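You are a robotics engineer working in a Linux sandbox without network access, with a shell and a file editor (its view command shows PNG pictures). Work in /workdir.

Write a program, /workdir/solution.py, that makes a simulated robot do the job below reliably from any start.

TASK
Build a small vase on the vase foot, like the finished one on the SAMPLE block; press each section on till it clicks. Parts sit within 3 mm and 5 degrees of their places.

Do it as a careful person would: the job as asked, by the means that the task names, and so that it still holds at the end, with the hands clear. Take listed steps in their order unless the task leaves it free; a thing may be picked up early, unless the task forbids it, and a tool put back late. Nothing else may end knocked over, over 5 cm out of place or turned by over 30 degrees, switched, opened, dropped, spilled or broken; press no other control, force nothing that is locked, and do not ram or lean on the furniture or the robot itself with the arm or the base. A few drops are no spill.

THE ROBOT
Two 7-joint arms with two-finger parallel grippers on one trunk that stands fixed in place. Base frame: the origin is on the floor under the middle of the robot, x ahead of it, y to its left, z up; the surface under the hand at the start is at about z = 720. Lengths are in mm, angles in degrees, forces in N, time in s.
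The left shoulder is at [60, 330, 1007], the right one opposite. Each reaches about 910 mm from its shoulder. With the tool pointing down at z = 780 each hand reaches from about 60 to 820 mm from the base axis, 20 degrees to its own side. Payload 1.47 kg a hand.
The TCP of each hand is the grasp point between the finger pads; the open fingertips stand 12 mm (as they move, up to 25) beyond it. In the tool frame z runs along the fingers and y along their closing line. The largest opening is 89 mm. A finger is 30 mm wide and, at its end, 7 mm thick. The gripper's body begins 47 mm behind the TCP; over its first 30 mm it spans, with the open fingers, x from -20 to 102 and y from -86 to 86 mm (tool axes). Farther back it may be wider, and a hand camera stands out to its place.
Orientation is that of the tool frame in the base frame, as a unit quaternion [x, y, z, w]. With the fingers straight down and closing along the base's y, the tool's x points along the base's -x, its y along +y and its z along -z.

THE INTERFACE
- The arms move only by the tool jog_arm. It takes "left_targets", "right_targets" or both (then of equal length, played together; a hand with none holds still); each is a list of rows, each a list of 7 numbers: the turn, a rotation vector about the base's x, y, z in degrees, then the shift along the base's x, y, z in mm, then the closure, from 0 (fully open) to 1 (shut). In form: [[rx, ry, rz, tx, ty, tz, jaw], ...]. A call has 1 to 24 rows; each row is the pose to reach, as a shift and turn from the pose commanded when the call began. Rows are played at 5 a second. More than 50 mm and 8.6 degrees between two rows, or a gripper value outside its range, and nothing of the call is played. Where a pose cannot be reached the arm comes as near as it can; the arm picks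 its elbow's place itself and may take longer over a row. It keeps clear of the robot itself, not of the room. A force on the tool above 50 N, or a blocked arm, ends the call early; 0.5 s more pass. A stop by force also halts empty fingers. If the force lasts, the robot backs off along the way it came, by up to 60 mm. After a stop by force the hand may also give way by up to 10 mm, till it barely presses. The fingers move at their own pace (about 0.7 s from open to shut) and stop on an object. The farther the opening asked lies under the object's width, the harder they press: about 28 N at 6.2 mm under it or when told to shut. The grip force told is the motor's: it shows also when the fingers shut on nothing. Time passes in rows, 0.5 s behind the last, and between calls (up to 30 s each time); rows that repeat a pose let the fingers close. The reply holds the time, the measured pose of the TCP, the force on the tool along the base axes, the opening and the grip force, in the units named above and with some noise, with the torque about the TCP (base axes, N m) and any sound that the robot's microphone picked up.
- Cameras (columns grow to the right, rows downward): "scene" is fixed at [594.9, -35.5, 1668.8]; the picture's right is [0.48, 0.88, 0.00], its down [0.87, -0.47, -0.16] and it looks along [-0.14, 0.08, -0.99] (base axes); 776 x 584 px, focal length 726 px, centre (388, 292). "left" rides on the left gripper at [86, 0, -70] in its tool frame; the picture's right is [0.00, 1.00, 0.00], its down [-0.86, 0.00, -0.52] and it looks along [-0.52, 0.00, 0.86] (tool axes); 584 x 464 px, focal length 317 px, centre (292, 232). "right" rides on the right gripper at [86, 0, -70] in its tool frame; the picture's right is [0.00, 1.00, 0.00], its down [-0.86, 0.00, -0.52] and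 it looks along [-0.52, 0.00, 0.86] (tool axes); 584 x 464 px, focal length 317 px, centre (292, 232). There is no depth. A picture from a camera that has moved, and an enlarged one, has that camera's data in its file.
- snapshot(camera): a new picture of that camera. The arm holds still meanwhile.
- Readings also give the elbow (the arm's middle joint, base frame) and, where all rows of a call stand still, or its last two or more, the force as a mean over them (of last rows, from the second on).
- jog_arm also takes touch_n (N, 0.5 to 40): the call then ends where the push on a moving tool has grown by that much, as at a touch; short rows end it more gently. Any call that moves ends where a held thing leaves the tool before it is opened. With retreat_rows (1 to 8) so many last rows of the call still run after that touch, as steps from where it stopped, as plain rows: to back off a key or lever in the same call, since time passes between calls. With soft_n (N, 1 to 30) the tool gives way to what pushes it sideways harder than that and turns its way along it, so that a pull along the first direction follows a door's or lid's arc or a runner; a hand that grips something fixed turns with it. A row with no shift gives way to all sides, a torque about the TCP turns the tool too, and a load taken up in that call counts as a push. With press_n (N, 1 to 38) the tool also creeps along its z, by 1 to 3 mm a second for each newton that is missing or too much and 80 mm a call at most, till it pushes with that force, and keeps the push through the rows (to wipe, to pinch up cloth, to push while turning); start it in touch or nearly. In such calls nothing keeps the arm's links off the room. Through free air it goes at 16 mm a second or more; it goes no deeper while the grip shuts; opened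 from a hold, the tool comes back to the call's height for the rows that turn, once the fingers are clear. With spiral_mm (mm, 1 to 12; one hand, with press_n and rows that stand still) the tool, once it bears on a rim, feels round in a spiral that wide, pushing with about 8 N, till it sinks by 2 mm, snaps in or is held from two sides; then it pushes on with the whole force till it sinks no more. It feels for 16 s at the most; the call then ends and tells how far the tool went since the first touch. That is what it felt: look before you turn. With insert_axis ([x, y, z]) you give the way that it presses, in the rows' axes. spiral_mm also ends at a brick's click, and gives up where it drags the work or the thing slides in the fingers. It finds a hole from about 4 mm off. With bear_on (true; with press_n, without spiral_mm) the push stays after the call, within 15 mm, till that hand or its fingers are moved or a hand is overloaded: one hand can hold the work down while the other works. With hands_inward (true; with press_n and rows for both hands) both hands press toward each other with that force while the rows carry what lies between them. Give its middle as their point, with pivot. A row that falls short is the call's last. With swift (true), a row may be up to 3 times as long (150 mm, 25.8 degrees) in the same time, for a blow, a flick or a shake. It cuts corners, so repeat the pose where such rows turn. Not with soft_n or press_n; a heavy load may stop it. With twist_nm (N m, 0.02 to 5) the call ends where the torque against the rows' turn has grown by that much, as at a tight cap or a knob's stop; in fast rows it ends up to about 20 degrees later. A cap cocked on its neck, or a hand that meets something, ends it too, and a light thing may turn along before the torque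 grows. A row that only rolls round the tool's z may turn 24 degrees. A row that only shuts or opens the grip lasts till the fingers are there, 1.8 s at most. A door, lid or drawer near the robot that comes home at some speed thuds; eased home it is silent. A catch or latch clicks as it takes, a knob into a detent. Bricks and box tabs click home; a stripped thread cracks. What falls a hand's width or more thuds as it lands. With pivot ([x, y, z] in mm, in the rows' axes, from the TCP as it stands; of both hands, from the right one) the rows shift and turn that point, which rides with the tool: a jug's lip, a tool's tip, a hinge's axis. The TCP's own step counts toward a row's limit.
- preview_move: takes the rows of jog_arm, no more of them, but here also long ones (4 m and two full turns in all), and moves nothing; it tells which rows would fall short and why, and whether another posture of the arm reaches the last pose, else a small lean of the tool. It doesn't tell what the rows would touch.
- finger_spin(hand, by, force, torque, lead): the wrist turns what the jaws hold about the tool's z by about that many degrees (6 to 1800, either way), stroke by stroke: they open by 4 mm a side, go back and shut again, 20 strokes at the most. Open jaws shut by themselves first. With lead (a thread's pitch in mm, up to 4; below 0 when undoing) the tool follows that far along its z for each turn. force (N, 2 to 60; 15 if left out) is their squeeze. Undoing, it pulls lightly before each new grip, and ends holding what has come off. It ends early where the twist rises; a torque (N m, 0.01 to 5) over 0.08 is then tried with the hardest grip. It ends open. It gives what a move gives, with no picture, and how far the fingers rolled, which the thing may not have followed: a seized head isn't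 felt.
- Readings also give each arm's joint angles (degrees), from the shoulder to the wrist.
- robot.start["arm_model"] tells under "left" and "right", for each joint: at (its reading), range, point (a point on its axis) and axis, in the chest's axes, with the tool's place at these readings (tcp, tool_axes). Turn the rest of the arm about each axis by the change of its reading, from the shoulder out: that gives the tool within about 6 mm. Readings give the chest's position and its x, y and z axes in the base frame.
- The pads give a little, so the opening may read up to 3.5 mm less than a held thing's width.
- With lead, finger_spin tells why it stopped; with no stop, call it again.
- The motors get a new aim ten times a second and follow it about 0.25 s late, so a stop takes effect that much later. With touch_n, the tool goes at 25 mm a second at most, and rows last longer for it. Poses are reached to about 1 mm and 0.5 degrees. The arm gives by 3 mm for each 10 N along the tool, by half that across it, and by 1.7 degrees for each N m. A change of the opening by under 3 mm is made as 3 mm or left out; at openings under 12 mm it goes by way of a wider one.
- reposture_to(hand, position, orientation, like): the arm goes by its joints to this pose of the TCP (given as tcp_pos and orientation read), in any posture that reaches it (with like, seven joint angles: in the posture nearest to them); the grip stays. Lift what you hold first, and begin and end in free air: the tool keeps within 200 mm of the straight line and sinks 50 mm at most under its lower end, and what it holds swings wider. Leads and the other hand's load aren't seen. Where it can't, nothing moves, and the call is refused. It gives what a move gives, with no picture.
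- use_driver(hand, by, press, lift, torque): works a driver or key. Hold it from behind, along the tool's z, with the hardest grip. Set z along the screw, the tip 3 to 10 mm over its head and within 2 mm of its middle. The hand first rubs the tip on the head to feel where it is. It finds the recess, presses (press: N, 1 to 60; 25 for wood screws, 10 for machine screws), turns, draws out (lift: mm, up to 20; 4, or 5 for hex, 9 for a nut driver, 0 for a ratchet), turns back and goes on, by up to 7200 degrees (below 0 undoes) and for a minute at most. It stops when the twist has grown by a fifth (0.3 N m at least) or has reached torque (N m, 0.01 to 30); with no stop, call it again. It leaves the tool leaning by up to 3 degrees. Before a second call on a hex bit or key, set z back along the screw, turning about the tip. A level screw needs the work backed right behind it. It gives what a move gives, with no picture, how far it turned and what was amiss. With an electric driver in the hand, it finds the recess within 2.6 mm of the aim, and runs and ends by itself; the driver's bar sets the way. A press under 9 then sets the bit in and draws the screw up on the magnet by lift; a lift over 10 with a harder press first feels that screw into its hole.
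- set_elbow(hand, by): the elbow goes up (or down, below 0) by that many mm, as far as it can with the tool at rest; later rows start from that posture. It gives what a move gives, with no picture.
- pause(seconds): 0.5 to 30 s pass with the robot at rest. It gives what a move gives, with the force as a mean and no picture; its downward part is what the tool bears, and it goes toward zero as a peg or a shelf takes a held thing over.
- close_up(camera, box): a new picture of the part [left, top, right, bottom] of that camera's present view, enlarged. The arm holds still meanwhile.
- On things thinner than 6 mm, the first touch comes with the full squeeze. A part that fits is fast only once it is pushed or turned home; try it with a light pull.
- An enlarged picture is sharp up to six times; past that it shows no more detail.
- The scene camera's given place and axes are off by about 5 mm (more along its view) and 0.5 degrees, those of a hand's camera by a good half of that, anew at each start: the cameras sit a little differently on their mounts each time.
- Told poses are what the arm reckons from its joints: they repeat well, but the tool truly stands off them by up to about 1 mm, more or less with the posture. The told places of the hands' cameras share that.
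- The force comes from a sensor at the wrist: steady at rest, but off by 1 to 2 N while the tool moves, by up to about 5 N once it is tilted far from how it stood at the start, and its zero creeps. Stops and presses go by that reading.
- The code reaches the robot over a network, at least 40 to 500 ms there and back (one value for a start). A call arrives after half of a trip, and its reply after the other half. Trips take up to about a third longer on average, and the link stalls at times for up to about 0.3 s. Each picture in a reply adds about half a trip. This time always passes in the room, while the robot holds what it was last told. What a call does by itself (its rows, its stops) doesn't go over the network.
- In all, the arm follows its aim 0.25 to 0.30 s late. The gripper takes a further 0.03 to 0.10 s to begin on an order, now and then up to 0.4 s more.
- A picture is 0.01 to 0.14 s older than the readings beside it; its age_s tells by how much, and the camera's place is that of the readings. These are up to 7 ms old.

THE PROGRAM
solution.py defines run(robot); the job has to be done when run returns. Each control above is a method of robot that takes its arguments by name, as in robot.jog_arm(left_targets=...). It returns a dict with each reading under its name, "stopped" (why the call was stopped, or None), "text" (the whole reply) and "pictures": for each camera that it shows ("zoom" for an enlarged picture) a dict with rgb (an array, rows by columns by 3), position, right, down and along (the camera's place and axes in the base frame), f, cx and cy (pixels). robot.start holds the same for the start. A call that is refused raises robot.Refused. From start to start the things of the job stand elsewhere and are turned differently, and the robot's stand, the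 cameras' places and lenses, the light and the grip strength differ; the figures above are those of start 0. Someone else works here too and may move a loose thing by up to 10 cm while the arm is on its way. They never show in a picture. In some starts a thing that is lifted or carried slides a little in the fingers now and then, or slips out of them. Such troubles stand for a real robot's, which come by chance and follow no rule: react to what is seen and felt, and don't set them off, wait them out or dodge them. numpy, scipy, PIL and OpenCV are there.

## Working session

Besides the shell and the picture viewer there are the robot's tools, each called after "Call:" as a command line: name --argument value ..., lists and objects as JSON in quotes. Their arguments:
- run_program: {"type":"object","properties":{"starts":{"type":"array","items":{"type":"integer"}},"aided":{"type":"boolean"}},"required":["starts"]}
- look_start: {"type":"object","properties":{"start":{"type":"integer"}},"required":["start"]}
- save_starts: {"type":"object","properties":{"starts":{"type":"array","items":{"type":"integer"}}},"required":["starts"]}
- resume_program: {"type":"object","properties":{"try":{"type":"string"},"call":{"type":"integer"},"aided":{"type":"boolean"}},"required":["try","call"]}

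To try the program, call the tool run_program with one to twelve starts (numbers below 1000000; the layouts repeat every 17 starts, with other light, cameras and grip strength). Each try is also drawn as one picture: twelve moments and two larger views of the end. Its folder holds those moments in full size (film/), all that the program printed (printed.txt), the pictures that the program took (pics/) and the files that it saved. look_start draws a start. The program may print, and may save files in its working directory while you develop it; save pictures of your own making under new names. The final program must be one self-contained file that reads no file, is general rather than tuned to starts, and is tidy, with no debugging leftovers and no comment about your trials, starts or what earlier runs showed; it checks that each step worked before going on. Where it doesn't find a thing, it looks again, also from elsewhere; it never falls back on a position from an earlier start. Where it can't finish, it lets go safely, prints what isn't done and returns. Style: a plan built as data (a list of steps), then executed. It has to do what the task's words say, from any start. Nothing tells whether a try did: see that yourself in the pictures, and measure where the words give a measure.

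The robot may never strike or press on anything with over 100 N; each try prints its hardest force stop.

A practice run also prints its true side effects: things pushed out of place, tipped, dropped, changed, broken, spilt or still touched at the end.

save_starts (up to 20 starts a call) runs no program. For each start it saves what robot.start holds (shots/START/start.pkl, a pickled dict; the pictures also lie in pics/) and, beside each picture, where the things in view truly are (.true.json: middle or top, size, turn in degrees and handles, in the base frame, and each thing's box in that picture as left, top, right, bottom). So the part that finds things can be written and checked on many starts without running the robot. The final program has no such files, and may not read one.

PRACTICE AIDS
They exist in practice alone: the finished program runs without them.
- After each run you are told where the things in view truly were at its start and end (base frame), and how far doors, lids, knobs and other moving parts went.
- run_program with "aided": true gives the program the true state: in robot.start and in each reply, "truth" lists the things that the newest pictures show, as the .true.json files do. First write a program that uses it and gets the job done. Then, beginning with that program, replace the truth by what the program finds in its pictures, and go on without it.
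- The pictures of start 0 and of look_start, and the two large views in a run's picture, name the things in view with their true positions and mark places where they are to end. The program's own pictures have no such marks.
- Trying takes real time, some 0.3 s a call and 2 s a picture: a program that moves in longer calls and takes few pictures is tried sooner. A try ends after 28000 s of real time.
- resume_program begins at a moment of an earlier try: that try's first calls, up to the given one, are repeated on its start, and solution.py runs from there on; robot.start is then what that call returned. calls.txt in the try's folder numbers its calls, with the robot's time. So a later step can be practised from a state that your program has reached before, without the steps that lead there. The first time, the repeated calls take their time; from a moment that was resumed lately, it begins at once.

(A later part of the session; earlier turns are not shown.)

```bash
cd /workdir; cat src/35_survey.py src/50_arm.py
```

```text
# ---------------------------------------------------------------------------
# What stands where on the bench
# ---------------------------------------------------------------------------

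BLOCK_TOP = TABLE_Z + 28.0
SURE, LIKELY, UNCHANGED = 1.0, 0.8, 0.6


def apart(one, other):
    """The level distance between two points."""
    return np.linalg.norm((one - other)[..., :2], axis=-1)


class Patch:
    """A patch of brass in an overview, with its close-up and the shapes tried on it."""

    def __init__(self, place, span, area):
        self.place, self.span, self.area = place, span, area
        self.view = None
        self.tried = {}

    def fit(self, shape, rest):
        """(score, part) for a shape that rests here in that way."""
        if (shape, rest) not in self.tried:
            middle = self.view.cast(self.view.project(self.place), (TABLE_Z + rest[1]) * UP)
            directions = [0.0] if abs(rest[0]) > 89 else np.arange(0.0, 360, 10)
            self.tried[shape, rest] = best_fit(self.view, [resting(shape, middle, rest, turn) for turn in directions],
                                               max(self.span / 2 - shape.radius, 0) + 12)
        return self.tried[shape, rest]


def best_fit(view, guesses, reach):
    """(score, part) for the guess that fits best, once it is slid over the table by up to `reach`."""
    score, part = max((match(view, guess, reach) for guess in guesses), key=lambda fit: fit[0])
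    sharp = refine([view], [part], np.array([3, 3, 15, 0, 0, 10.0]))
    return score + clarity(view, sharp), view.levelled(sharp, part.middle[2])


def brass_patches(view, without=()):
    """The patches of brass on the table's near part, leaving out the outlines of the parts `without`."""
    mask = (view.brass_field > 0).astype(np.uint8)
    for part in without:
        mask[cv2.dilate(covered(view, part), disc(3 * view.scale)) > 0] = 0
    closed = cv2.morphologyEx(mask, cv2.MORPH_CLOSE, disc(5 * view.scale))
    patches = []
    for outline in cv2.findContours(closed, cv2.RETR_EXTERNAL, cv2.CHAIN_APPROX_NONE)[0]:
        middle, radius = cv2.minEnclosingCircle(outline)
        place = view.cast(np.array(middle), (TABLE_Z + 15) * UP)
        scale = view.f / ((place - view.eye) @ view.axes[:, 2])
        patch = Patch(place, 2 * radius / scale, cv2.contourArea(cv2.convexHull(outline)) / scale ** 2)
        reach = min(apart(place, shoulder_of(side)) for side in SIDES)
        if 70 < patch.area < 14000 and patch.span < 260 and reach < 920 and place[0] > 100:
            patches.append(patch)
    return patches


def disc(radius):
    return cv2.getStructuringElement(cv2.MORPH_ELLIPSE, (2 * round(radius) + 1,) * 2)


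def find_sample(view):
    """The finished vase on its block, or None: the best fit among the big patches that border on wood."""
    shape, found = vase(len(SECTIONS)), [(0.3, None)]
    for patch in brass_patches(view):
        if patch.area > 1800:
            middle = view.cast(view.project(patch.place), (BLOCK_TOP + 100) * UP)
            score, part = match(view, match(view, Part(shape, middle - 100 * UP), 70)[1], 20)
            around = np.round(view.project(part.base + 38 * heading(np.arange(0.0, 360, 10)))).astype(int)
            columns, rows = np.clip(around, 0, view.size - 1).T
            if view.wood[rows, columns].mean() > 0.12:
                found.append((score, part))
    return max(found, key=lambda entry: entry[0])[1]


def find_clutter(view):
    """Places of low things that are not of brass: what is wooden, or far darker or brighter than the table."""
    grey = np.log(cv2.GaussianBlur(view.rgb.mean(2), (0, 0), 1.0) + 8)
    window = np.ones((round(45 * view.scale),) * 2, np.uint8)
    odd = np.maximum(*(cv2.morphologyEx(grey, hat, window) for hat in (cv2.MORPH_BLACKHAT, cv2.MORPH_TOPHAT)))
    near_brass = cv2.dilate(view.brass_field, disc(24 * view.scale)) > 0
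    mask = view.wood & (grey > grey.mean() - 1) | (odd > 0.65) & ~near_brass
    rows, columns = np.nonzero(cv2.morphologyEx(mask.astype(np.uint8), cv2.MORPH_OPEN, disc(1)))
    return view.cast(np.stack([columns, rows], 1), (CLUTTER_TOP - 8) * UP)


def distance_map(points):
    """Per cell of the table: how far it lies outside the area that the points cover, below 0 within it."""
    taken = np.zeros(MAP_CELLS, np.uint8)
    taken[map_cells(points)] = 1
    taken = cv2.morphologyEx(taken, cv2.MORPH_CLOSE, disc(2))
    return (ndimage.distance_transform_edt(1 - taken) - ndimage.distance_transform_edt(taken)) * MAP_CELL


class Bench:
    """What is known of the table: the loose sections, the vase so far, the sample and the clutter."""

    def __init__(self, robot):
        self.scene = Camera(robot, "scene")
        self.built = 1
        self.loose, self.stack, self.sample = {}, None, None
        self.first_clutter, self.clutter = None, None
        self.places = []    # where sections have stood
        self.errors = []    # (place, the scene camera's error there)
        self.doubts = []    # parts that were not as they had seemed
        self.snags = []     # hand poses at which a grip has failed

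    def scene_error(self, points):
        """What to add to points from the scene camera, going by what the hand cameras found nearby."""
        if not self.errors:
            return np.zeros(3)
        places, errors = np.array(self.errors).transpose(1, 0, 2)
        weights = 1 / (apart(points[..., None, :], places) ** 2 + 60.0 ** 2)
        return weights @ errors / weights.sum(-1, keepdims=True)

    def note(self, part):
        """Takes in a hand camera's measure of a loose section or of the vase."""
        old = self.loose.get(part.shape) or self.stack
        error = (part.middle - old.middle) * [1, 1, 0]
        if np.linalg.norm(error) < (8 if self.errors else 25):
            self.errors.append((old.middle, self.scene_error(old.middle) + error))
        if part.shape in self.loose:
            self.loose[part.shape] = part
        else:
            self.stack = self.stack.moved(error)

    def doubt(self, part):
        self.doubts.append(part)
        self.loose.pop(part.shape, None)

    def set_built(self, count):
        self.built, self.stack = count, Part(vase(count), self.stack.base)

    def survey(self, camera):
        """Takes in all that a camera shows; what it does not show is taken to be where it was.

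        Tells whether the vase was seen.
        """
        view, fixed = camera.overview(), camera is self.scene

        def corrected(part, sign=1):
            return part and part.moved(sign * fixed * self.scene_error(part.middle))

        sample = find_sample(view) if fixed or not self.sample else None
        sample = sample or corrected(self.sample, -1)
        stack = self.stack and still_there(camera, corrected(self.stack, -1), sample)
        tall = [part for part in (sample, stack) if part]
        shapes = SECTIONS[self.built:] + [vase(self.built)] * (not stack)
        found = recognise(camera, brass_patches(view, tall), shapes, tall, self.doubts)
        stack = found.pop(vase(self.built), stack)
        self.sample, self.stack = corrected(sample), corrected(stack) or self.stack
        self.loose.update({shape: corrected(part) for shape, part in found.items()})
        self.places += [part.middle for part in self.loose.values()
                        if all(apart(part.middle, place) > 20 for place in self.places)]
        if fixed:
            clutter = find_clutter(view)
            self.first_clutter = clutter if self.first_clutter is None else self.first_clutter
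            clutter = np.vstack([self.first_clutter, clutter])
            self.clutter = distance_map(clutter + self.scene_error(clutter))
        return bool(stack)

    def obstacles(self, without=None):
        """Everything on the table but the loose section `without`."""
        margin = 3.0 if self.errors else 15.0
        columns = [part.column(margin) for shape, part in self.loose.items() if shape is not without]
        for whole in (self.stack, self.sample):
            if whole:
                columns += [[*whole.base[:2], shape.radius + margin, whole.base[2] + level + shape.height]
                            for shape, level in zip(SECTIONS, LEVELS) if level < whole.shape.seat]
        return Obstacles(np.array(columns).reshape(-1, 4), self.clutter, self.snags)

    def free_spots(self, shape, side, near):
        """A few roomy spots in easy reach of a hand; they lie between places where parts stood, so on the table."""
        places = np.array([*self.places, self.stack.base])
        spots = (0.45 * (places[:, None] + places) + 0.1 * places.mean(0)).reshape(-1, 3) * [1, 1, 0] + TABLE_Z * UP
        room = self.clutter[map_cells(spots)]
        for x, y, radius, top in self.obstacles(shape).columns:
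            room = np.minimum(room, apart(spots, [x, y, 0]) - radius - 50 * (top > TABLE_Z + 70))
        merit = np.minimum(room, 70) - apart(spots, near) / 15 - np.abs(apart(spots, shoulder_of(side)) - 480) / 8
        chosen = []
        for spot in spots[np.argsort(-merit)]:
            if len(chosen) < 3 and all(apart(spot, other) > 40 for other in chosen):
                chosen.append(spot)
        return chosen


def still_there(camera, part, screen):
    """An upright part as the camera shows it now, if that is about where it was; else None."""
    view = camera.close_up(part.middle, 100 + part.shape.height / 3)
    view.screens += [screen] if screen else []
    score, found = best_fit(view, [part], 10)
    log("   stack", score)
    return found if score > UNCHANGED else None


def recognise(camera, patches, shapes, screens, doubts):
    """Shares out the shapes among the patches: the sure upright ones first, then those left in any way."""
    for patch in patches:
        patch.view = camera.close_up(patch.place, max(1.3 * patch.span, 120))
        patch.view.screens += screens
    found = {}

    def merit(fit):
        score, part = fit
        doubted = sum(part.shape is other.shape and apart(part.middle, other.middle) < 15 and part.axis @ other.axis > 0.9
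                      for other in doubts)
        return score - 0.15 * doubted + 0.15 * (part.shape.height > 100)

    def share_out(fits, least):
        for fit in sorted(fits, key=merit, reverse=True):
            part = fit[1]
            free = all(apart(part.middle, other.middle) > 0.75 * (part.shape.radius + other.shape.radius)
                       for other in found.values())
            if merit(fit) > least and free and part.shape not in found:
                found[part.shape] = part
                log("   found", part.shape.name, fit[0], part.lean)

    def explained(patch):
        return any(np.linalg.norm(patch.view.project(part.middle) - patch.view.project(patch.place)) / patch.view.scale
                   + patch.span / 2 < max(part.shape.radius, part.shape.height / 2) + 14 for part in found.values())

    unsure = {part.shape for part in doubts}
    share_out([patch.fit(shape, shape.rests[0]) for patch in patches for shape in shapes if shape not in unsure], SURE)
    share_out([patch.fit(shape, rest) for patch in patches if not explained(patch)
               for shape in shapes if shape not in found
               for rest in (shape.rests if shape in SECTIONS else shape.rests[:1])], LIKELY)
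    return found


# ---------------------------------------------------------------------------
# One arm with its hand and camera
# ---------------------------------------------------------------------------

@dataclass
class Fingers:
    """The two fingers, as something that hides things from the hand's camera."""
    position: np.ndarray
    axes: np.ndarray
    opening: float

    def hides(self, points, eye):
        toward = unit(eye - points)
        first = np.maximum(np.sum((self.position - points) * toward, 1, keepdims=True) - 45, 0.5)
        rays = (points + toward * first)[:, None] + toward[:, None] * np.arange(110.0)[:, None]
        x, y, z = np.moveaxis((rays - self.position) @ self.axes, -1, 0)
        back, aside = finger_tip(self.opening) - z, np.abs(y) - self.opening / 2
        thickness = np.interp(back, [0, 33, 60], [8.5, 20, 56])
        return ((np.abs(x) < PAD_HALF_WIDTH + 1) & (back > -1) & (aside > -0.6) & (aside < thickness)).any(1)


class HandCamera(Camera):
    """A hand's camera; its place is reckoned from the hand's, with the error of its mount once that is measured."""

    def __init__(self, arm):
        super().__init__(arm.robot, arm.side)
        self.arm = arm
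        self.place = (np.array(self.lens["position"]) - arm.position) @ arm.axes
        self.axes = arm.axes.T @ camera_axes(self.lens)
        self.mount, self.calibrated = np.zeros(6), False

    def view_from(self, picture, position, axes, focus):
        view = View(picture, position + axes @ self.place, axes @ self.axes, focus).remounted(self.mount)
        view.screens.append(Fingers(position, axes, self.arm.opening))
        if self.arm.held:
            view.screens.append(self.arm.held.carried_to(position, axes))
        return view

    def view_of(self, picture, focus):
        return self.view_from(picture, self.arm.position, camera_axes(picture) @ self.axes.T, focus)

    def foreseen(self, focus):
        return self.view_from(self.lens, self.arm.position, self.arm.axes, focus)


class Arm:
    def __init__(self, robot, side):
        self.robot, self.side = robot, side
        self.reply = robot.start
        self.asked_opening = MAX_OPENING
        self.aim = self.position  # where the hand was told to be; the joints' steps scatter it about that
        self.yaw = 0.0
        self.held = None          # the part between the fingers, in the tool frame
        self.grip_width = None    # the opening at which it was gripped
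        self.taken_at = None      # the pose at which it left the table
        self.free_force = None    # the force read just before it touched the vase
        self.low = False          # whether the fingers may be down among things
        self.clicks = 0
        self.parked = False
        self.camera = HandCamera(self)

    def reading(self, name):
        return np.array(self.reply[f"{self.side}_{name}"], float)

    @property
    def position(self):
        return self.reading("tcp_pos")

    @property
    def axes(self):
        return Rotation.from_quat(self.reading("orientation")).as_matrix()

    @property
    def opening(self):
        return float(self.reading("gripper_width"))

    @property
    def force(self):
        return self.reading("wrist_force")

    @property
    def pose(self):
        axes = self.axes
        yaw = self.yaw + wrap(azimuth(axes[:, 1]) + 90 - self.yaw)
        return np.array([*self.position, yaw, np.degrees(np.arctan2(axes[2, 0], -axes[2, 2]))])

    @property
    def load(self):
        """The held part, in the base frame."""
        return self.held.carried_to(self.position, self.axes)

    @property
    def spheres(self):
        """What must stay clear of things: the hand and what it holds."""
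        return np.vstack([hand_spheres(self.opening), *([load_spheres(self.held)] if self.held else [])])

    @property
    def grips(self):
        """Whether the fingers still have what they took."""
        return bool(self.held) and abs(self.opening - self.grip_width) < 3

    def take(self, reply, aim):
        self.reply = reply
        miss = self.position - aim
        self.aim = aim + 0.35 * miss if np.linalg.norm(miss) < 1.5 and not reply["stopped"] else self.position
        self.yaw = self.pose[3]
        self.clicks += any(sound in str(reply.get("heard")) for sound in ("snap", "click"))

    def jog(self, rows, **options):
        """Plays rows of (turn, shift); tells whether they ran to their end."""
        jaw = float(np.clip(1 - self.asked_opening / MAX_OPENING, 0, 1))
        targets = [[*map(float, row), jaw] for row in rows]
        self.parked = False
        self.take(self.robot.jog_arm(**{f"{self.side}_targets": targets}, **options), self.aim + targets[-1][3:6])
        return not self.reply["stopped"] and "out of reach" not in self.reply["text"]

    def move(self, waypoints, step=40.0, **options):
        """Goes through the waypoints in straight lines; tells whether it got there."""
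        corners = [self.pose, *np.reshape(waypoints, (-1, 5))]
        poses = np.concatenate([between(a, b, step, 7.0) for a, b in zip(corners, corners[1:])] + [corners[-1][None]])
        for first in range(0, len(poses), 22):
            part = poses[first:first + 22]
            turns = Rotation.from_matrix(tool_axes(part) @ self.axes.T).as_rotvec(degrees=True)
            if not self.jog(np.hstack([turns, part[:, :3] - self.aim]), **options):
                return False
        return True

    def nudge(self, shift, step=20.0, **options):
        """Shifts the hand's aim without turning it, which also works while it bears on something."""
        count = int(np.clip(np.ceil(np.linalg.norm(shift) / step), 1, 22))
        return self.jog([[0, 0, 0, *(np.array(shift) * min(k / count, 1))] for k in range(1, count + 3)], **options)

    def set_opening(self, opening):
        self.asked_opening = min(opening, MAX_OPENING)
        self.jog([[0] * 6] * 3)

    def reposture(self, pose):
        """Goes by the joints to a pose high above the table, elbow up and wrist unwound."""
        outward = azimuth(pose[:3] - shoulder_of(self.side)) * -SIDES[self.side]
        self.yaw = pose[3]
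        self.take(self.robot.reposture_to(
            hand=self.side, position=pose[:3].tolist(), like=[float(outward), -20, 0, 118, 0, 85, 0],
            orientation=Rotation.from_matrix(tool_axes(pose)).as_quat().tolist()), pose[:3])
```

```bash
cd /workdir; cat src/60_grips.py; cat dev/log.py; cat dev/rep.sh
```

```text
# ---------------------------------------------------------------------------
# Grips, and the choice among them
# ---------------------------------------------------------------------------

SPIGOT, GIRTH, ENDS = "spigot", "girth", "ends"
SPARE_OPENING = 11.0


def is_upright(part):
    return part.lean < 10


def direction_of(part):
    """The azimuth that the top of a lying part points to; 0 for one that stands on either end."""
    return 0.0 if abs(part.axis[2]) > 0.98 else azimuth(part.axis)


def grip_width(shape, style):
    return {SPIGOT: 2 * shape.spigot, GIRTH: 2 * shape.radius, ENDS: shape.height}[style]


def grip_poses(part, style, yaws, tilts):
    """The hand's poses for a style of grip."""
    poses = np.column_stack([np.zeros((len(yaws), 3)), yaws, tilts])
    axes, shape = tool_axes(poses), part.shape
    tip = finger_tip(grip_width(shape, style))
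    if style == SPIGOT:
        up = part.axis @ axes
        slant = np.degrees(np.arctan2(up[:, 0], -up[:, 2]))
        inset = np.interp(slant, [5, 10, 20, 30, 45, 80], [PAD_HALF_WIDTH, 9, 5, 3, 0, -9])
        point = part.at(shape.seat + (0.2 if is_upright(part) else 0.9))
        in_tool = [-PAD_HALF_WIDTH, 0, tip] + inset[:, None] * np.cross(up, [0, 1, 0])
    else:
        point = part.middle if style == ENDS else part.at(shape.outer[shape.outer[:, 0].argmax(), 1])
        sine, cosine = np.abs(np.sin(np.radians(tilts))) + 1e-6, np.cos(np.radians(tilts))
        room = point[2] - part.skin()[:, 2].min() - (5 if is_upright(part) else 1.8)
        aside = np.clip((8 * cosine + PAD_HALF_WIDTH * sine - room) / sine, 0, 9)
        depth = np.minimum((room - (PAD_HALF_WIDTH - aside) * sine) / cosine, 15)
        in_tool = np.column_stack([-np.sign(tilts) * aside, 0 * depth, tip - depth])
    return shifted(poses, point - np.einsum("nij,nj->ni", axes, in_tool))


def holding_poses(held, place, yaws):
    """The hand's poses that hold a part upright with its base at a place."""
    tilt = np.degrees(np.arctan2(held.axis[0], -held.axis[2]))
    poses = np.column_stack([np.zeros((len(yaws), 3)), yaws, np.full(len(yaws), tilt)])
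    return shifted(poses, place - tool_axes(poses) @ held.base)


def load_spheres(held):
    """Rows of (x, y, z, radius) that enclose a held part."""
    skin = held.skin().reshape(len(held.shape.outer), -1, 3)[[0, -4, -1]].reshape(-1, 3)
    return np.column_stack([skin[::2], np.ones(len(skin[::2]))])


def yaws_about(side, place):
    return azimuth(place - shoulder_of(side)) + np.arange(-165.0, 181, 15)


@dataclass
class Grip:
    """A way to take a part as it was seen."""
    side: str
    style: str
    part: Part
    pose: np.ndarray
    cost: float

    @property
    def width(self):
        return grip_width(self.part.shape, self.style)

    @property
    def opening(self):
        return self.width + SPARE_OPENING

    @property
    def held(self):
        return self.part.seen_from(self.pose[:3], tool_axes(self.pose))

    def pose_for(self, part):
        """The pose for the same grip on the part as it is seen now."""
        yaw = self.pose[3] + wrap(direction_of(part) - direction_of(self.part))
        return grip_poses(part, self.style, np.array([yaw]), self.pose[4:])[0]


def possible_grips(side, part, style, obstacles):
    """The grips of a style that this hand can reach, the best one for each lean of the fingers."""
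    outward = azimuth(part.middle - shoulder_of(side))
    if abs(part.axis[2]) > 0.98:
        if style == ENDS:
            return []
        yaws = yaws_about(side, part.middle)
        tilts = [0.0, 12, 20, 28, 36, 44] + [-12, -25] * (style == GIRTH)
    else:
        turns = np.array({SPIGOT: [0], GIRTH: [0, 180], ENDS: [-90, 90]}[style])
        yaws = outward + wrap(direction_of(part) + turns - outward)
        tilts = [90 - part.lean] if style == SPIGOT else [-25.0, -12, 0, 12, 24, 36, 48]
    spheres = hand_spheres(grip_width(part.shape, style) + SPARE_OPENING)
    grips = []
    for tilt in tilts:
        poses = grip_poses(part, style, yaws, np.full(len(yaws), tilt))
        costs = np.maximum(*(obstacles.cost(side, shifted(poses, UP * rise), spheres) for rise in (0, TRAVEL_HEIGHT)))
        costs += abs(tilt) / 15 + np.abs(yaws - outward) / 200
        for snag in obstacles.snags:
            likeness = np.cos(np.radians(yaws - snag[3])) ** 2 * np.exp(-abs(tilt - snag[4]) / 60)
            costs += 3 * likeness * (np.linalg.norm(poses[:, :2] - snag[:2], axis=1) < 20)
        if np.isfinite(costs.min()):
            grips.append(Grip(side, style, part, poses[costs.argmin()], costs.min()))
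    return grips


def mounting_style(shape):
    return GIRTH if shape is MOUTH else SPIGOT


def best_yaw(side, held, width, place, obstacles):
    """(cost, yaw) for the hand that lowers a held part to a place."""
    yaws = yaws_about(side, place)
    poses = holding_poses(held, place, yaws)
    costs = np.maximum(*(obstacles.cost(side, shifted(poses, UP * rise), hand_spheres(width + 8)) for rise in (0, 35)))
    costs += np.abs(yaws - azimuth(place - shoulder_of(side))) / 200
    return costs.min(), yaws[costs.argmin()]


def best_mount(bench, part, handicaps):
    """(cost, grip) for the best grip with which one hand can take a part and set it on the vase."""
    obstacles, place = bench.obstacles(part.shape), bench.stack.at(bench.stack.shape.seat)
    return min(((grip.cost + handicaps[side] + best_yaw(side, grip.held, grip.width, place, obstacles)[0], grip)
                for side in SIDES for grip in possible_grips(side, part, mounting_style(part.shape), obstacles)),
               key=lambda option: option[0], default=(np.inf, None))


def possible_releases(side, held, width, spot, obstacles):
    """The ways for a hand to set its load down at a spot, other than upside down: (cost, pose, the part at rest)."""
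    yaws, tilts = yaws_about(side, spot), np.arange(-36.0, 57)
    elevations = 90 - angle_between(tool_axes(tilts[:, None] * [0, 0, 0, 0, 1]) @ held.axis, UP)
    spheres = np.vstack([hand_spheres(width + SPARE_OPENING), load_spheres(held)])
    for rest in held.shape.rests[:-1]:
        misses = np.abs(elevations - rest[0])
        k = (misses + 0.1 * np.abs(tilts)).argmin()
        if misses[k] > 20:
            continue
        poses = np.column_stack([np.zeros((len(yaws), 3)), yaws, np.full(len(yaws), tilts[k])])
        loads = [held.carried_to(0 * UP, axes) for axes in tool_axes(poses)]
        poses[:, :2] = [spot[:2] - load.middle[:2] for load in loads]
        poses[:, 2] = TABLE_Z - loads[0].skin()[:, 2].min()
        costs = np.maximum(*(obstacles.cost(side, shifted(poses, UP * rise), spheres) for rise in (0.5, TRAVEL_HEIGHT)))
        costs += misses[k] / 4 + abs(tilts[k]) / 15 + np.abs(yaws - yaws.mean()) / 200
        for cost, pose, load in zip(costs, poses, loads):
            if np.isfinite(cost):
                yield cost, pose, resting(held.shape, spot, rest, azimuth(load.axis))


def best_release(bench, side, held, width, near, handicaps):
    """(cost, pose) for setting a load down so that it is easiest to mount afterwards."""
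    obstacles = bench.obstacles(held.shape)
    releases = [release for spot in bench.free_spots(held.shape, side, near)
                for release in possible_releases(side, held, width, spot, obstacles)]
    return min(((cost + min(best_mount(bench, part, handicaps)[0], 12 + part.lean / 10), pose)
                for cost, pose, part in sorted(releases, key=lambda release: release[0])[:40]),
               key=lambda option: option[0], default=(np.inf, None))


def best_move(bench, part, handicaps):
    """(cost, grip) for the best grip with which to put a part where, or how, it is easier to mount."""
    obstacles, best = bench.obstacles(part.shape), (np.inf, None)
    grips = [(grip.cost + handicaps[side], grip) for side in SIDES for style in (SPIGOT, GIRTH, ENDS)
             for grip in possible_grips(side, part, style, obstacles)]
    for cost, grip in sorted(grips, key=lambda option: option[0]):
        if cost + 4 < best[0]:
            cost += best_release(bench, grip.side, grip.held, grip.width, part.middle, handicaps)[0]
            best = min(best, (cost, grip), key=lambda option: option[0])
    return best


def best_press(bench, handicaps):
    """How two fingertips can best bear on the vase's top: (side, opening, the top as seen from the tool, yaw)."""
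    head, options = head_of(bench.stack).shape, []
    opening = 2 * (head.outer[-1, 0] - 4.5)
    for side in SIDES:
        for tilt in (0, 12, 24, 36, 48):
            upright = tool_axes(np.array([0, 0, 0, 0, tilt]))[2]
            top = Part(head, np.array([-PAD_HALF_WIDTH * (tilt > 0), 0, finger_tip(opening)]), upright)
            cost, yaw = best_yaw(side, top, opening, bench.stack.top + UP * 12, bench.obstacles())
            options.append((cost + tilt / 15 + handicaps[side], side, opening, top, yaw))
    cost, *press = min(options, key=lambda option: option[0])
    if not np.isfinite(cost):
        raise Trouble("no hand reaches the top of the vase")
    return press



# ---- development only ----
import pickle as _pk
from PIL import Image as _Im
np.set_printoptions(precision=2, suppress=True, linewidth=170)
_n = [0]; _R = [None]; _T = {}; _time = [0]
def _overlay(view, part, size=464):
    im = view.rgb.astype(np.uint8).copy()
    uv = view.project(view.edges_of(part, 1.0)[0])
    for u in uv: cv2.circle(im, tuple(int(x) for x in np.round(u * 16)), 14, (255, 0, 0), -1, cv2.LINE_AA, 4)
    return im
def log(*a, view=None, part=None, truth=None):
    a = [round(float(x), 2) if isinstance(x, (float, np.floating)) else x for x in a]
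    if view is not None:
        _n[0] += 1; _Im.fromarray(_overlay(view, part)).save(f'fit{_n[0]:03d}.jpg', quality=88); a.append(f'#{_n[0]}')
        if a[0] == 'load':
            v = copy(view); v.fields = {}; v.rgb = view.rgb.astype(np.uint8)
            _pk.dump(dict(rgb=v.rgb, f=v.f, centre=v.centre, eye=v.eye, axes=v.axes, fingers=vars(v.screens[0]), name=part.shape.name, base=part.base, axis=part.axis, truth=_T.get(part.shape.name)), open(f'load{_n[0]:03d}.pkl', 'wb'))
    if truth and truth in _T: a += ['TRUE', _T[truth]['centre'], _T[truth]['tilt']]
    print(f'[{_time[0]:.0f}s c{_R[0].n}]', *[str(x).replace('array', '').replace('np.float64', '') for x in a], flush=True)
class _Spy:
    def __init__(s, r): s.r = r; s.n = 0; s.start = r.start; s.Refused = r.Refused
    def __getattr__(s, k):
        f = getattr(s.r, k)
        def g(**kw):
            s.n += 1; rep = f(**kw); _time[0] = rep.get('time_s', _time[0])
            for t in rep.get('truth') or []: _T[t['name']] = t
            if rep.get('heard') or (rep.get('stopped') and 'as much as was asked' not in rep['stopped']): print(f'    !! c{s.n}', k, rep.get('heard'), rep.get('stopped'))
            return rep
        return g
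_run = run
def run(robot):
    _R[0] = r = _Spy(robot)
    _run(r)
#!/bin/sh
# short report of a batch
for d in runs/$1_start*; do echo "#### $d"; grep -E "!!|^(put|press|take)[^[]*:|Not done|vase is built|Traceback|Error|search|set down" $d/printed.txt | grep -v "jog_arm snap None" | cut -c1-200
echo "snaps $(grep -c 'jog_arm snap' $d/printed.txt)  entered: $(grep entered $d/printed.txt | awk '{printf "%s ", $4}')"; done
```

```bash
cd /workdir; cat src/70_skills.py
```

```text
# ---------------------------------------------------------------------------
# The work
# ---------------------------------------------------------------------------

CLEAR_ENOUGH = 0.25
MOST_PRESS = 36.0
ATTEMPTS = 8
AWKWARD = 5.5
LOOK_ALIKES = (COLLAR, BEAD, THROAT)

# (yaw from straight out, tilt, camera's angle off the vertical, distance)
CALIBRATION_VIEWS = [(0, 0, 25, 200), (-90, 0, 10, 190), (-90, 0, 38, 140), (-40, 28, 0, 190), (0, 28, 12, 135),
                     (40, 28, -8, 160), (90, 0, 38, 140), (90, 0, 10, 190)]
# (bearing from the shoulder toward the robot's middle, distance) of poses that overlook the table
LOOKOUTS = [(-35, 420), (5, 420), (45, 420), (-10, 620), (25, 620)]
# (toward the camera, sideways): where to try a section on its spigot, from where it seems to be
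ENTRY_OFFSETS = [(0, 0), (0, 0), (0.6, 0), (-0.6, 0), (0, 0.6), (0, -0.6), (1.2, 0), (-1.2, 0)]


class Builder:
    def __init__(self, robot):
        self.arms = {side: Arm(robot, side) for side in SIDES}
        self.bench = Bench(robot)
        self.rng = np.random.default_rng(0)
        self.clicks_before = 0

    @property
    def clicks(self):
        return sum(arm.clicks for arm in self.arms.values())

    def handicaps(self):
        """What speaks against each hand: its camera may still have to be measured."""
        return {side: 1.5 * (not arm.camera.calibrated) for side, arm in self.arms.items()}

    # --- getting about ---

    def travel(self, arm, goal):
        """Takes the hand, and what it holds, to a pose through free air."""
        for other in self.arms.values():
            if other is not arm:
                self.park(other)
        self.follow_route(arm, goal)

    def follow_route(self, arm, goal):
        route = find_route(arm.side, arm.pose, goal, arm.spheres, self.bench.obstacles(), bool(arm.held), self.rng)
        if route is None:
            raise Trouble(f"the {arm.side} hand has no clear way")
        self.go(arm, route, 25.0 if arm.held else 45.0)

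    def go(self, arm, waypoints, step=20.0, **options):
        if not arm.move(waypoints, step, **options):
            raise Trouble(f"the {arm.side} hand stopped short: {arm.reply['stopped'] or 'out of reach'}")

    def park(self, arm):
        if arm.parked:
            return
        if self.bench.clutter is None:
            arm.nudge(UP * max(1100 - arm.position[2], 0), 40.0)
        else:
            self.follow_route(arm, parking_pose(arm.side))
        if self.bench.clutter is None or np.abs(arm.reading("joint angles")[[2, 4, 6]]).max() > 25:
            arm.reposture(parking_pose(arm.side))
        arm.parked = True

    def park_both(self):
        for arm in self.arms.values():
            self.park(arm)

    # --- looking ---

    def look_over(self, wanted=None):
        """Surveys the bench with both hands out of the way, then with their cameras until nothing is missing."""
        bench = self.bench
        self.park_both()
        vase_seen = bench.survey(bench.scene)
        log("survey", {s.name: (p.middle.round(), p.lean.round()) for s, p in bench.loose.items()}, bench.stack and bench.stack.base)
        if vase_seen and wanted and wanted not in bench.loose and self.lies_on_vase(wanted):
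            return
        lookouts = [(side, np.array([*(shoulder_of(side) + distance * heading(-way * bearing))[:2], 1080, -way * bearing, 25]))
                    for side, way in SIDES.items() for bearing, distance in LOOKOUTS]
        last_known = bench.doubts[-1].middle if bench.doubts else bench.scene.foreseen(UP).eye
        for side, pose in sorted(lookouts, key=lambda lookout: apart(lookout[1][:3], last_known)):
            if vase_seen and wanted in (None, *bench.loose) and (bench.sample or bench.errors):
                return
            self.arms[side].asked_opening = MAX_OPENING
            self.travel(self.arms[side], pose)
            vase_seen |= bench.survey(self.arms[side].camera)
            log("search", side, pose, {s.name: (p.middle.round(), p.lean.round()) for s, p in bench.loose.items()}, vase_seen)
        if not vase_seen or wanted not in (None, *bench.loose):
            raise Trouble(f"the {wanted.name if vase_seen else 'vase'} is nowhere to be seen")

    def lies_on_vase(self, shape):
        """Looks whether a section that left the fingers has come down on its spigot, and if so counts it as put on."""
        bench = self.bench
        if not any(part.shape is shape for part in bench.doubts):
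            return False
        bench.set_built(bench.built + 1)
        try:
            arm, pose_over = self.plan_press()
            self.travel(arm, self.viewpoints(arm, pose_over(bench.stack), head_of(bench.stack))[0])
            self.sight(arm, head_of(bench.stack), 4)
            return True
        except Trouble:
            bench.set_built(bench.built - 1)
            return False

    def sight(self, arm, part, reach):
        """Finds a part in a close-up of the hand's camera, within `reach` of where it should be: (view, part)."""
        head = head_of(part)
        view = arm.camera.close_up(head.middle, 2.6 * head.shape.radius + 2 * reach + 24)
        alone = reach > 10 and head.base[2] < TABLE_Z + 20
        turns = [0] if abs(part.axis[2]) > 0.98 else [-8, -4, 0, 4, 8]

        def fit(guess):
            found = max((match(view, guess.moved(0, UP * turn), reach, alone) for turn in turns), key=lambda fit: fit[0])[1]
            found = refine([view], [found], np.array([3, 3, 3, 0, 0, 5.0]))
            return clarity(view, found), found

        sure, found = fit(part)
        rivals = [fit(Part(shape, found.base, found.axis))[0] for shape in LOOK_ALIKES
                  if alone and part.shape in LOOK_ALIKES and shape is not part.shape and shape in SECTIONS[self.bench.built:]]
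        log("sight", head.shape.name, found.base, found.base - part.base, sure, np.array(rivals), view=view, part=found)
        if sure < max([CLEAR_ENOUGH, *rivals]):
            self.bench.doubt(part)
            raise Trouble(f"the {part.shape.name} is not where it seemed to be")
        return view, found

    def viewpoints(self, arm, near, part):
        """Poses beside `near` from which the camera sees a part whole and from well above, the best first."""
        poses = np.array([shifted(near, way * aside + UP * rise) for way in heading(near[3] + np.arange(0.0, 360, 45))
                          for aside in (15, 35, 60, 110) for rise in (10, 40)])
        obstacles = self.bench.obstacles()
        poses[:, 2] += np.maximum(TRAVEL_HEIGHT - obstacles.check(arm.side, poses, arm.spheres)[2], 0)
        costs = obstacles.cost(arm.side, poses, arm.spheres)
        ring = heading(np.arange(0.0, 360, 30))
        marks = np.vstack([part.top + ring * 5, part.top + ring * (part.shape.radius + 6), part.middle + ring * part.shape.radius])
        for k in np.nonzero(np.isfinite(costs))[0]:
            view = arm.camera.view_from(arm.camera.lens, poses[k, :3], tool_axes(poses[k]), part.middle)
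            shown = (np.abs(view.project(marks) - view.size / 2) < view.size / 2).all(1)
            for screen in view.screens:
                shown &= ~screen.hides(marks, view.eye)
            costs[k] += (12 * (1 - shown.mean()) + angle_between(unit(view.eye - part.top), UP) / 12
                         + abs(np.linalg.norm(poses[k, :3] - near[:3]) - 55) / 40)
        if not np.isfinite(costs.min()):
            raise Trouble(f"the {arm.side} camera cannot get a view of the {part.shape.name}")
        return poses[np.argsort(costs)[:np.isfinite(costs).sum()]]

    def approach(self, arm, part, pose_over):
        """Brings the hand to `pose_over(part)`, measuring the part on the way and from there.

        Gives its uppermost section: the last view tells in which direction that lies, both views how far.
        Each time that the part has been missed, another viewpoint is taken.
        """
        viewpoints = self.viewpoints(arm, pose_over(part), head_of(part))
        misses = sum(doubted.shape is part.shape for doubted in self.bench.doubts)
        self.travel(arm, viewpoints[2 * misses % min(len(viewpoints), 9)])
        if arm.held:
            self.check_load(arm)
        first_view, first = self.sight(arm, part, 14)
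        part = first_view.levelled(first, part.middle[2])
        self.bench.note(part)
        self.travel(arm, pose_over(part))
        if arm.held:
            self.check_load(arm)
        view, second = self.sight(arm, part, 2.5)
        tilt = 3.0 if not is_upright(part) else 0.3 if part.shape.height > 60 else 0.0
        both = head_of(refine([first_view, view], [first, second], np.array([2, 2, 0.1, tilt, tilt, 3]), (0.5, 0.4)))
        sightline = unit(both.middle - view.eye)
        head = both.moved(view.cast(view.project(head_of(second).middle), both.middle, sightline) - both.middle)
        head = refine([view], [head], np.array([1, 1, 0, 0, 0, 0]), (0.5, 0.4), frame_about(sightline))
        log("both", head.top, head.top - both.top, head.axis, clarity(first_view, head), clarity(view, head), truth=head.shape.name)
        return head

    def calibrate(self, arm):
        """Measures how the hand's camera sits on its mount, by looking at one upright part from several sides."""
        def poses_around(part):
            yaw, tilt, slant, distance = np.array(CALIBRATION_VIEWS, float).T
            yaw += azimuth(part.base - shoulder_of(arm.side))
            eyes = part.top + distance[:, None] * (heading(yaw) * np.sin(np.radians(slant))[:, None]
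                                                   + UP * np.cos(np.radians(slant))[:, None])
            poses = np.column_stack([eyes, yaw, tilt])
            poses = shifted(poses, -tool_axes(poses) @ arm.camera.place)
            strain, gap, height = self.bench.obstacles().check(arm.side, poses, hand_spheres(arm.opening))
            return poses[(strain < 0.85) & (gap > 8) & (height > 35)]

        arm.set_opening(MAX_OPENING)
        upright = [part for part in [*self.bench.loose.values(), head_of(self.bench.stack)] if is_upright(part)]
        part = max(upright, key=lambda part: len(poses_around(part)) + (part.shape in (CUP, SHOULDER, CONE)) * 1.5
                   + (part.shape in self.bench.loose) + self.rng.random())
        height, views, fits = part.base[2], [], []
        for k in range(len(CALIBRATION_VIEWS)):
            poses = poses_around(part)
            if k >= len(poses):
                break
            self.travel(arm, poses[k])
            view, fit = self.sight(arm, part, 9 if views else 26)
            part = part if views else view.levelled(fit, part.middle[2])
            views.append(view)
            fits.append(fit)
        if len(views) < 3:
            raise Trouble(f"the {arm.side} camera has too few views of the {part.shape.name}")
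        mount, part = fit_mount(views, fits, height)
        misses = [np.linalg.norm(view.remounted(mount).project(part.top) - view.project(fit.top)) / view.scale
                  for view, fit in zip(views, fits)]
        log("mount", mount, part.base, np.array(misses), truth=part.shape.name)
        if max(misses) > 1.5:
            raise Trouble(f"the {part.shape.name} has moved")
        arm.camera.mount, arm.camera.calibrated = mount, True
        self.bench.note(part)

    def check_load(self, arm):
        """Looks at the held part and takes note of how it lies between the fingers."""
        load = arm.load
        view = arm.camera.close_up(load.middle, 2.6 * load.shape.radius + 36)
        view.screens.pop()
        slid = [load.moved(-UP * sag, arm.axes[:, 1] * turn) for sag in (0, 4, 8) for turn in range(-36, 37, 6)]
        fits = []
        for guesses, reach in (([load], 3), (slid, 12)):
            found = max((match(view, guess, reach, False, unit(view.eye - load.middle)) for guess in guesses),
                        key=lambda fit: fit[0])[1]
            found = refine([view], [found], np.array([1, 0.5, 1, 1, 2, 0]), frame=arm.axes)
            fits.append((clarity(view, found), found))
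            if fits[-1][0] > 0.42:
                break
        sure, found = max(fits, key=lambda fit: fit[0])
        held = found.seen_from(arm.position, arm.axes)
        log("load", held.base - arm.held.base, held.axis - arm.held.axis, clarity(view, load), [round(f[0], 2) for f in fits],
            arm.opening, view=view, part=found, truth=load.shape.name)
        if sure < CLEAR_ENOUGH:
            raise Trouble(f"the {load.shape.name} does not lie in the fingers as it should")
        arm.held = held

    # --- handling ---

    def pick(self, grip):
        """Takes a part off the table and lifts it."""
        arm, shape = self.arms[grip.side], grip.part.shape
        arm.asked_opening = max(grip.opening, 50)

        def pose_over(part, gap=14.0):
            pose = grip.pose_for(part)
            x, _, z = tool_axes(pose)[2]
            lowest = pose[2] + z * finger_tip(grip.width) - abs(x) * PAD_HALF_WIDTH
            return shifted(pose, UP * (part.column()[3] - lowest + gap))

        part = self.approach(arm, grip.part, pose_over)
        pose = grip.pose_for(part)
        arm.asked_opening, arm.low = grip.opening, True
        self.go(arm, pose_over(part, 4.0), 8.0)
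        for _ in range(2):
            arm.move(pose, 2.5, touch_n=5)
            if abs(arm.position[2] - pose[2]) < 0.5:
                break
        log("down", arm.position - pose[:3], arm.force, arm.reply["stopped"])
        arrived = np.linalg.norm(arm.position - pose[:3]) < 2.5
        if arrived:
            arm.set_opening(0)
            log("grip", arm.opening, grip.width, arm.position - pose[:3], arm.force, arm.reading("finger_force"))
        if not arrived or not -(6 if shape is MOUTH else 2.5) < arm.opening - grip.width < 1.5:
            self.bench.snags.append(pose)
            raise Trouble(f"the fingers did not {'close on' if arrived else 'get down to'} the {shape.name}")
        held = part.seen_from(arm.position, arm.axes)
        arm.held, arm.grip_width, arm.taken_at = held.moved([0, -held.middle[1], 0]), arm.opening, arm.pose
        del self.bench.loose[shape]
        self.go(arm, shifted(arm.pose, UP * TRAVEL_HEIGHT), 15.0)

    def set_down(self, arm):
        """Puts the held part on the table where it will be easy to take again, or else back where it was."""
        _, pose = best_release(self.bench, arm.side, arm.held, arm.opening, arm.position, self.handicaps())
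        log("set down", _, pose)
        pose = arm.taken_at if pose is None else pose
        self.travel(arm, shifted(pose, UP * 30))
        if arm.nudge(-UP * 22, 4.0, touch_n=4):
            arm.nudge(-UP * 12, 0.7, touch_n=3)
        log("put", arm.position - pose[:3], arm.force, arm.reply["stopped"])
        self.bench.loose[arm.held.shape] = arm.load
        self.let_go(arm)

    def let_go(self, arm):
        """Opens the fingers a little, unless they are open already, and lifts them clear."""
        if arm.asked_opening == 0:
            arm.set_opening(arm.opening + SPARE_OPENING)
        arm.held = None
        clear = shifted(arm.pose, UP * 35)
        if not arm.move(clear, 8.0):
            self.go(arm, clear, 8.0)
        arm.low = False

    def take_up(self, shape):
        """Gets a section into a hand that can set it on the vase, putting it elsewhere first if need be.

        Gives that arm, or None if the section proves to lie on the vase already.
        """
        moves = 0
        while moves < 5:
            self.look_over(shape)
            if shape not in self.bench.loose:
                return None
            arm, grip, direct = self.choose_grip(shape, 2.0 * moves)
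            if not arm.camera.calibrated:
                self.calibrate(arm)
                continue
            self.pick(grip)
            if direct:
                return arm
            self.set_down(arm)
            moves += 1
        raise Trouble(f"the {shape.name} will not lie so that a hand can set it on the vase")

    def choose_grip(self, shape, impatience):
        """(arm, grip, whether that grip serves for setting the section on the vase)."""
        part = self.bench.loose[shape]
        cost, grip = best_mount(self.bench, part, self.handicaps())
        cost -= impatience
        detour, other_grip = best_move(self.bench, part, self.handicaps()) if cost > AWKWARD else (np.inf, None)
        log("choose", cost, grip and (grip.side, grip.pose), detour, other_grip and (other_grip.side, other_grip.style, other_grip.pose))
        if not np.isfinite(min(cost, detour)):
            raise Trouble(f"no hand can get a grip on the {shape.name}")
        direct = cost < detour + 1
        grip = grip if direct else other_grip
        return self.arms[grip.side], grip, direct

    def slide_on(self, arm):
        """Lowers the held section until its socket is over the vase's spigot."""
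        bench, shape = self.bench, arm.held.shape
        yaw = best_yaw(arm.side, arm.held, arm.opening, bench.stack.at(bench.stack.shape.seat), bench.obstacles())[1]

        def pose_over(stack, rise=12.0):
            return holding_poses(arm.held, stack.top + UP * rise, [yaw])[0]

        log("yaw", yaw, pose_over(bench.stack))
        for toward, sideways in ENTRY_OFFSETS:
            stack = self.approach(arm, bench.stack, pose_over)
            self.go(arm, shifted(pose_over(stack, 2.5), toward * heading(yaw) + sideways * heading(yaw + 90)), 8.0)
            log("over", arm.position - pose_over(stack, 2.5)[:3], arm.force, arm.reading("joint angles"))
            arm.free_force = arm.force
            for touch in (3.5, 6.0):
                touched = not arm.nudge(-UP * 13, 0.55, touch_n=touch)
                depth = stack.top[2] - arm.load.base[2]
                log("entered", depth, arm.position - pose_over(stack, 2.5)[:3], arm.force - arm.free_force, touched, arm.reply.get("heard"))
                if not touched or not arm.grips:
                    raise Trouble(f"the {shape.name} did not come to rest on the vase")
                if depth > 3.5:
                    return
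            self.go(arm, shifted(arm.pose, UP * 14), 5.0)
        raise Trouble(f"the {shape.name} did not slide onto the {head_of(bench.stack).shape.name}")

    def plan_press(self):
        """The arm that can best press on the vase's top with its fingertips, and its pose over a vase."""
        handicaps = {side: 3 * handicap + self.arms[side].parked for side, handicap in self.handicaps().items()}
        side, opening, top, yaw = best_press(self.bench, handicaps)
        self.arms[side].asked_opening = opening
        return self.arms[side], lambda stack, rise=14.0: holding_poses(top, stack.top + UP * rise, [yaw])[0]

    def touch_top(self):
        """Sets two fingertips on the top of the vase; gives that arm."""
        arm, pose_over = self.plan_press()
        opening, arm.asked_opening = arm.asked_opening, max(arm.asked_opening, 40)
        stack = self.approach(arm, self.bench.stack, pose_over)
        arm.set_opening(opening)
        self.go(arm, pose_over(stack, 7.0), 8.0)
        arm.free_force, arm.low = arm.force, True
        touched = not arm.nudge(-UP * 14, 0.6, touch_n=3.5)
        log("touch", arm.position - pose_over(stack, 0)[:3], arm.force - arm.free_force, touched)
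        if not touched:
            raise Trouble("the fingertips missed the top of the vase")
        return arm

    def recover(self):
        """Empties both hands gently and lifts them clear."""
        for arm in self.arms.values():
            if arm.held:
                log("recover", arm.opening, arm.position, arm.load.base)
                arm.nudge(UP * 15, 5.0)
                if arm.grips:
                    self.set_down(arm)
                else:
                    self.bench.doubt(arm.load)
            if arm.low:
                self.let_go(arm)

    # --- the steps of the plan ---

    def put_on(self, shape):
        """Sets a section on the spigot of the one before it."""
        self.clicks_before = self.clicks
        arm = self.take_up(shape)
        if arm:
            self.slide_on(arm)
            self.bench.set_built(self.bench.built + 1)

    def press_home(self, shape):
        """Presses the uppermost section down until it clicks, and lets go.

        The hand that brought a section by its spigot bears on its seat; otherwise two fingertips press on its top.
        """
        arm = next((arm for arm in self.arms.values() if arm.held), None)
        if not arm and self.clicks > self.clicks_before:
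            return
        if not arm:
            self.look_over()
        elif mounting_style(shape) != SPIGOT:
            self.let_go(arm)
        arm = arm if arm and arm.held else self.touch_top()
        arm.held = None
        start, aim = arm.position, np.zeros(3)
        for _ in range(20):
            push = arm.force - arm.free_force
            log("  press", arm.position - start, push, arm.reply.get("heard"), arm.opening)
            if self.clicks > self.clicks_before or push[2] > MOST_PRESS or start[2] - arm.position[2] > 8:
                break
            shift = (start - arm.position) * [0.7, 0.7, 0] - (3.5 if push[2] < 11 else 2.2) * UP
            aim += shift
            arm.nudge(shift, 1.8)
        arm.nudge(-aim + UP * (arm.position[2] - start[2]), 4.0)
        log("eased", arm.position - start, arm.force - arm.free_force)
        self.let_go(arm)
        if self.clicks == self.clicks_before:
            raise Trouble(f"the {shape.name} did not click")


# ---------------------------------------------------------------------------
# The plan
# ---------------------------------------------------------------------------

@dataclass
class Step:
    title: str
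    action: object
    arguments: tuple = ()


PLAN = [Step(f"{title} the {shape.name}", action, (shape,)) for shape in SECTIONS[1:]
        for title, action in (("put on", Builder.put_on), ("press home", Builder.press_home))]
WITHDRAW = Step("take the hands clear", Builder.park_both)


def carry_out(robot, builder, step):
    """Tries a step, clearing up after each trouble; tells whether it was done."""
    for attempt in range(ATTEMPTS):
        log("=====", step.title, attempt)
        try:
            if attempt or step is WITHDRAW:
                builder.recover()
            step.action(builder, *step.arguments)
            return True
        except (Trouble, robot.Refused) as trouble:
            print(f"{step.title}: {trouble}")
    return False


def run(robot):
    builder = Builder(robot)
    to_do = list(PLAN)
    while to_do and carry_out(robot, builder, to_do[0]):
        del to_do[0]
    if not carry_out(robot, builder, WITHDRAW):
        to_do.append(WITHDRAW)
    print("Not done: " + "; ".join(step.title for step in to_do) if to_do else "The vase is built; every section clicked.")
```

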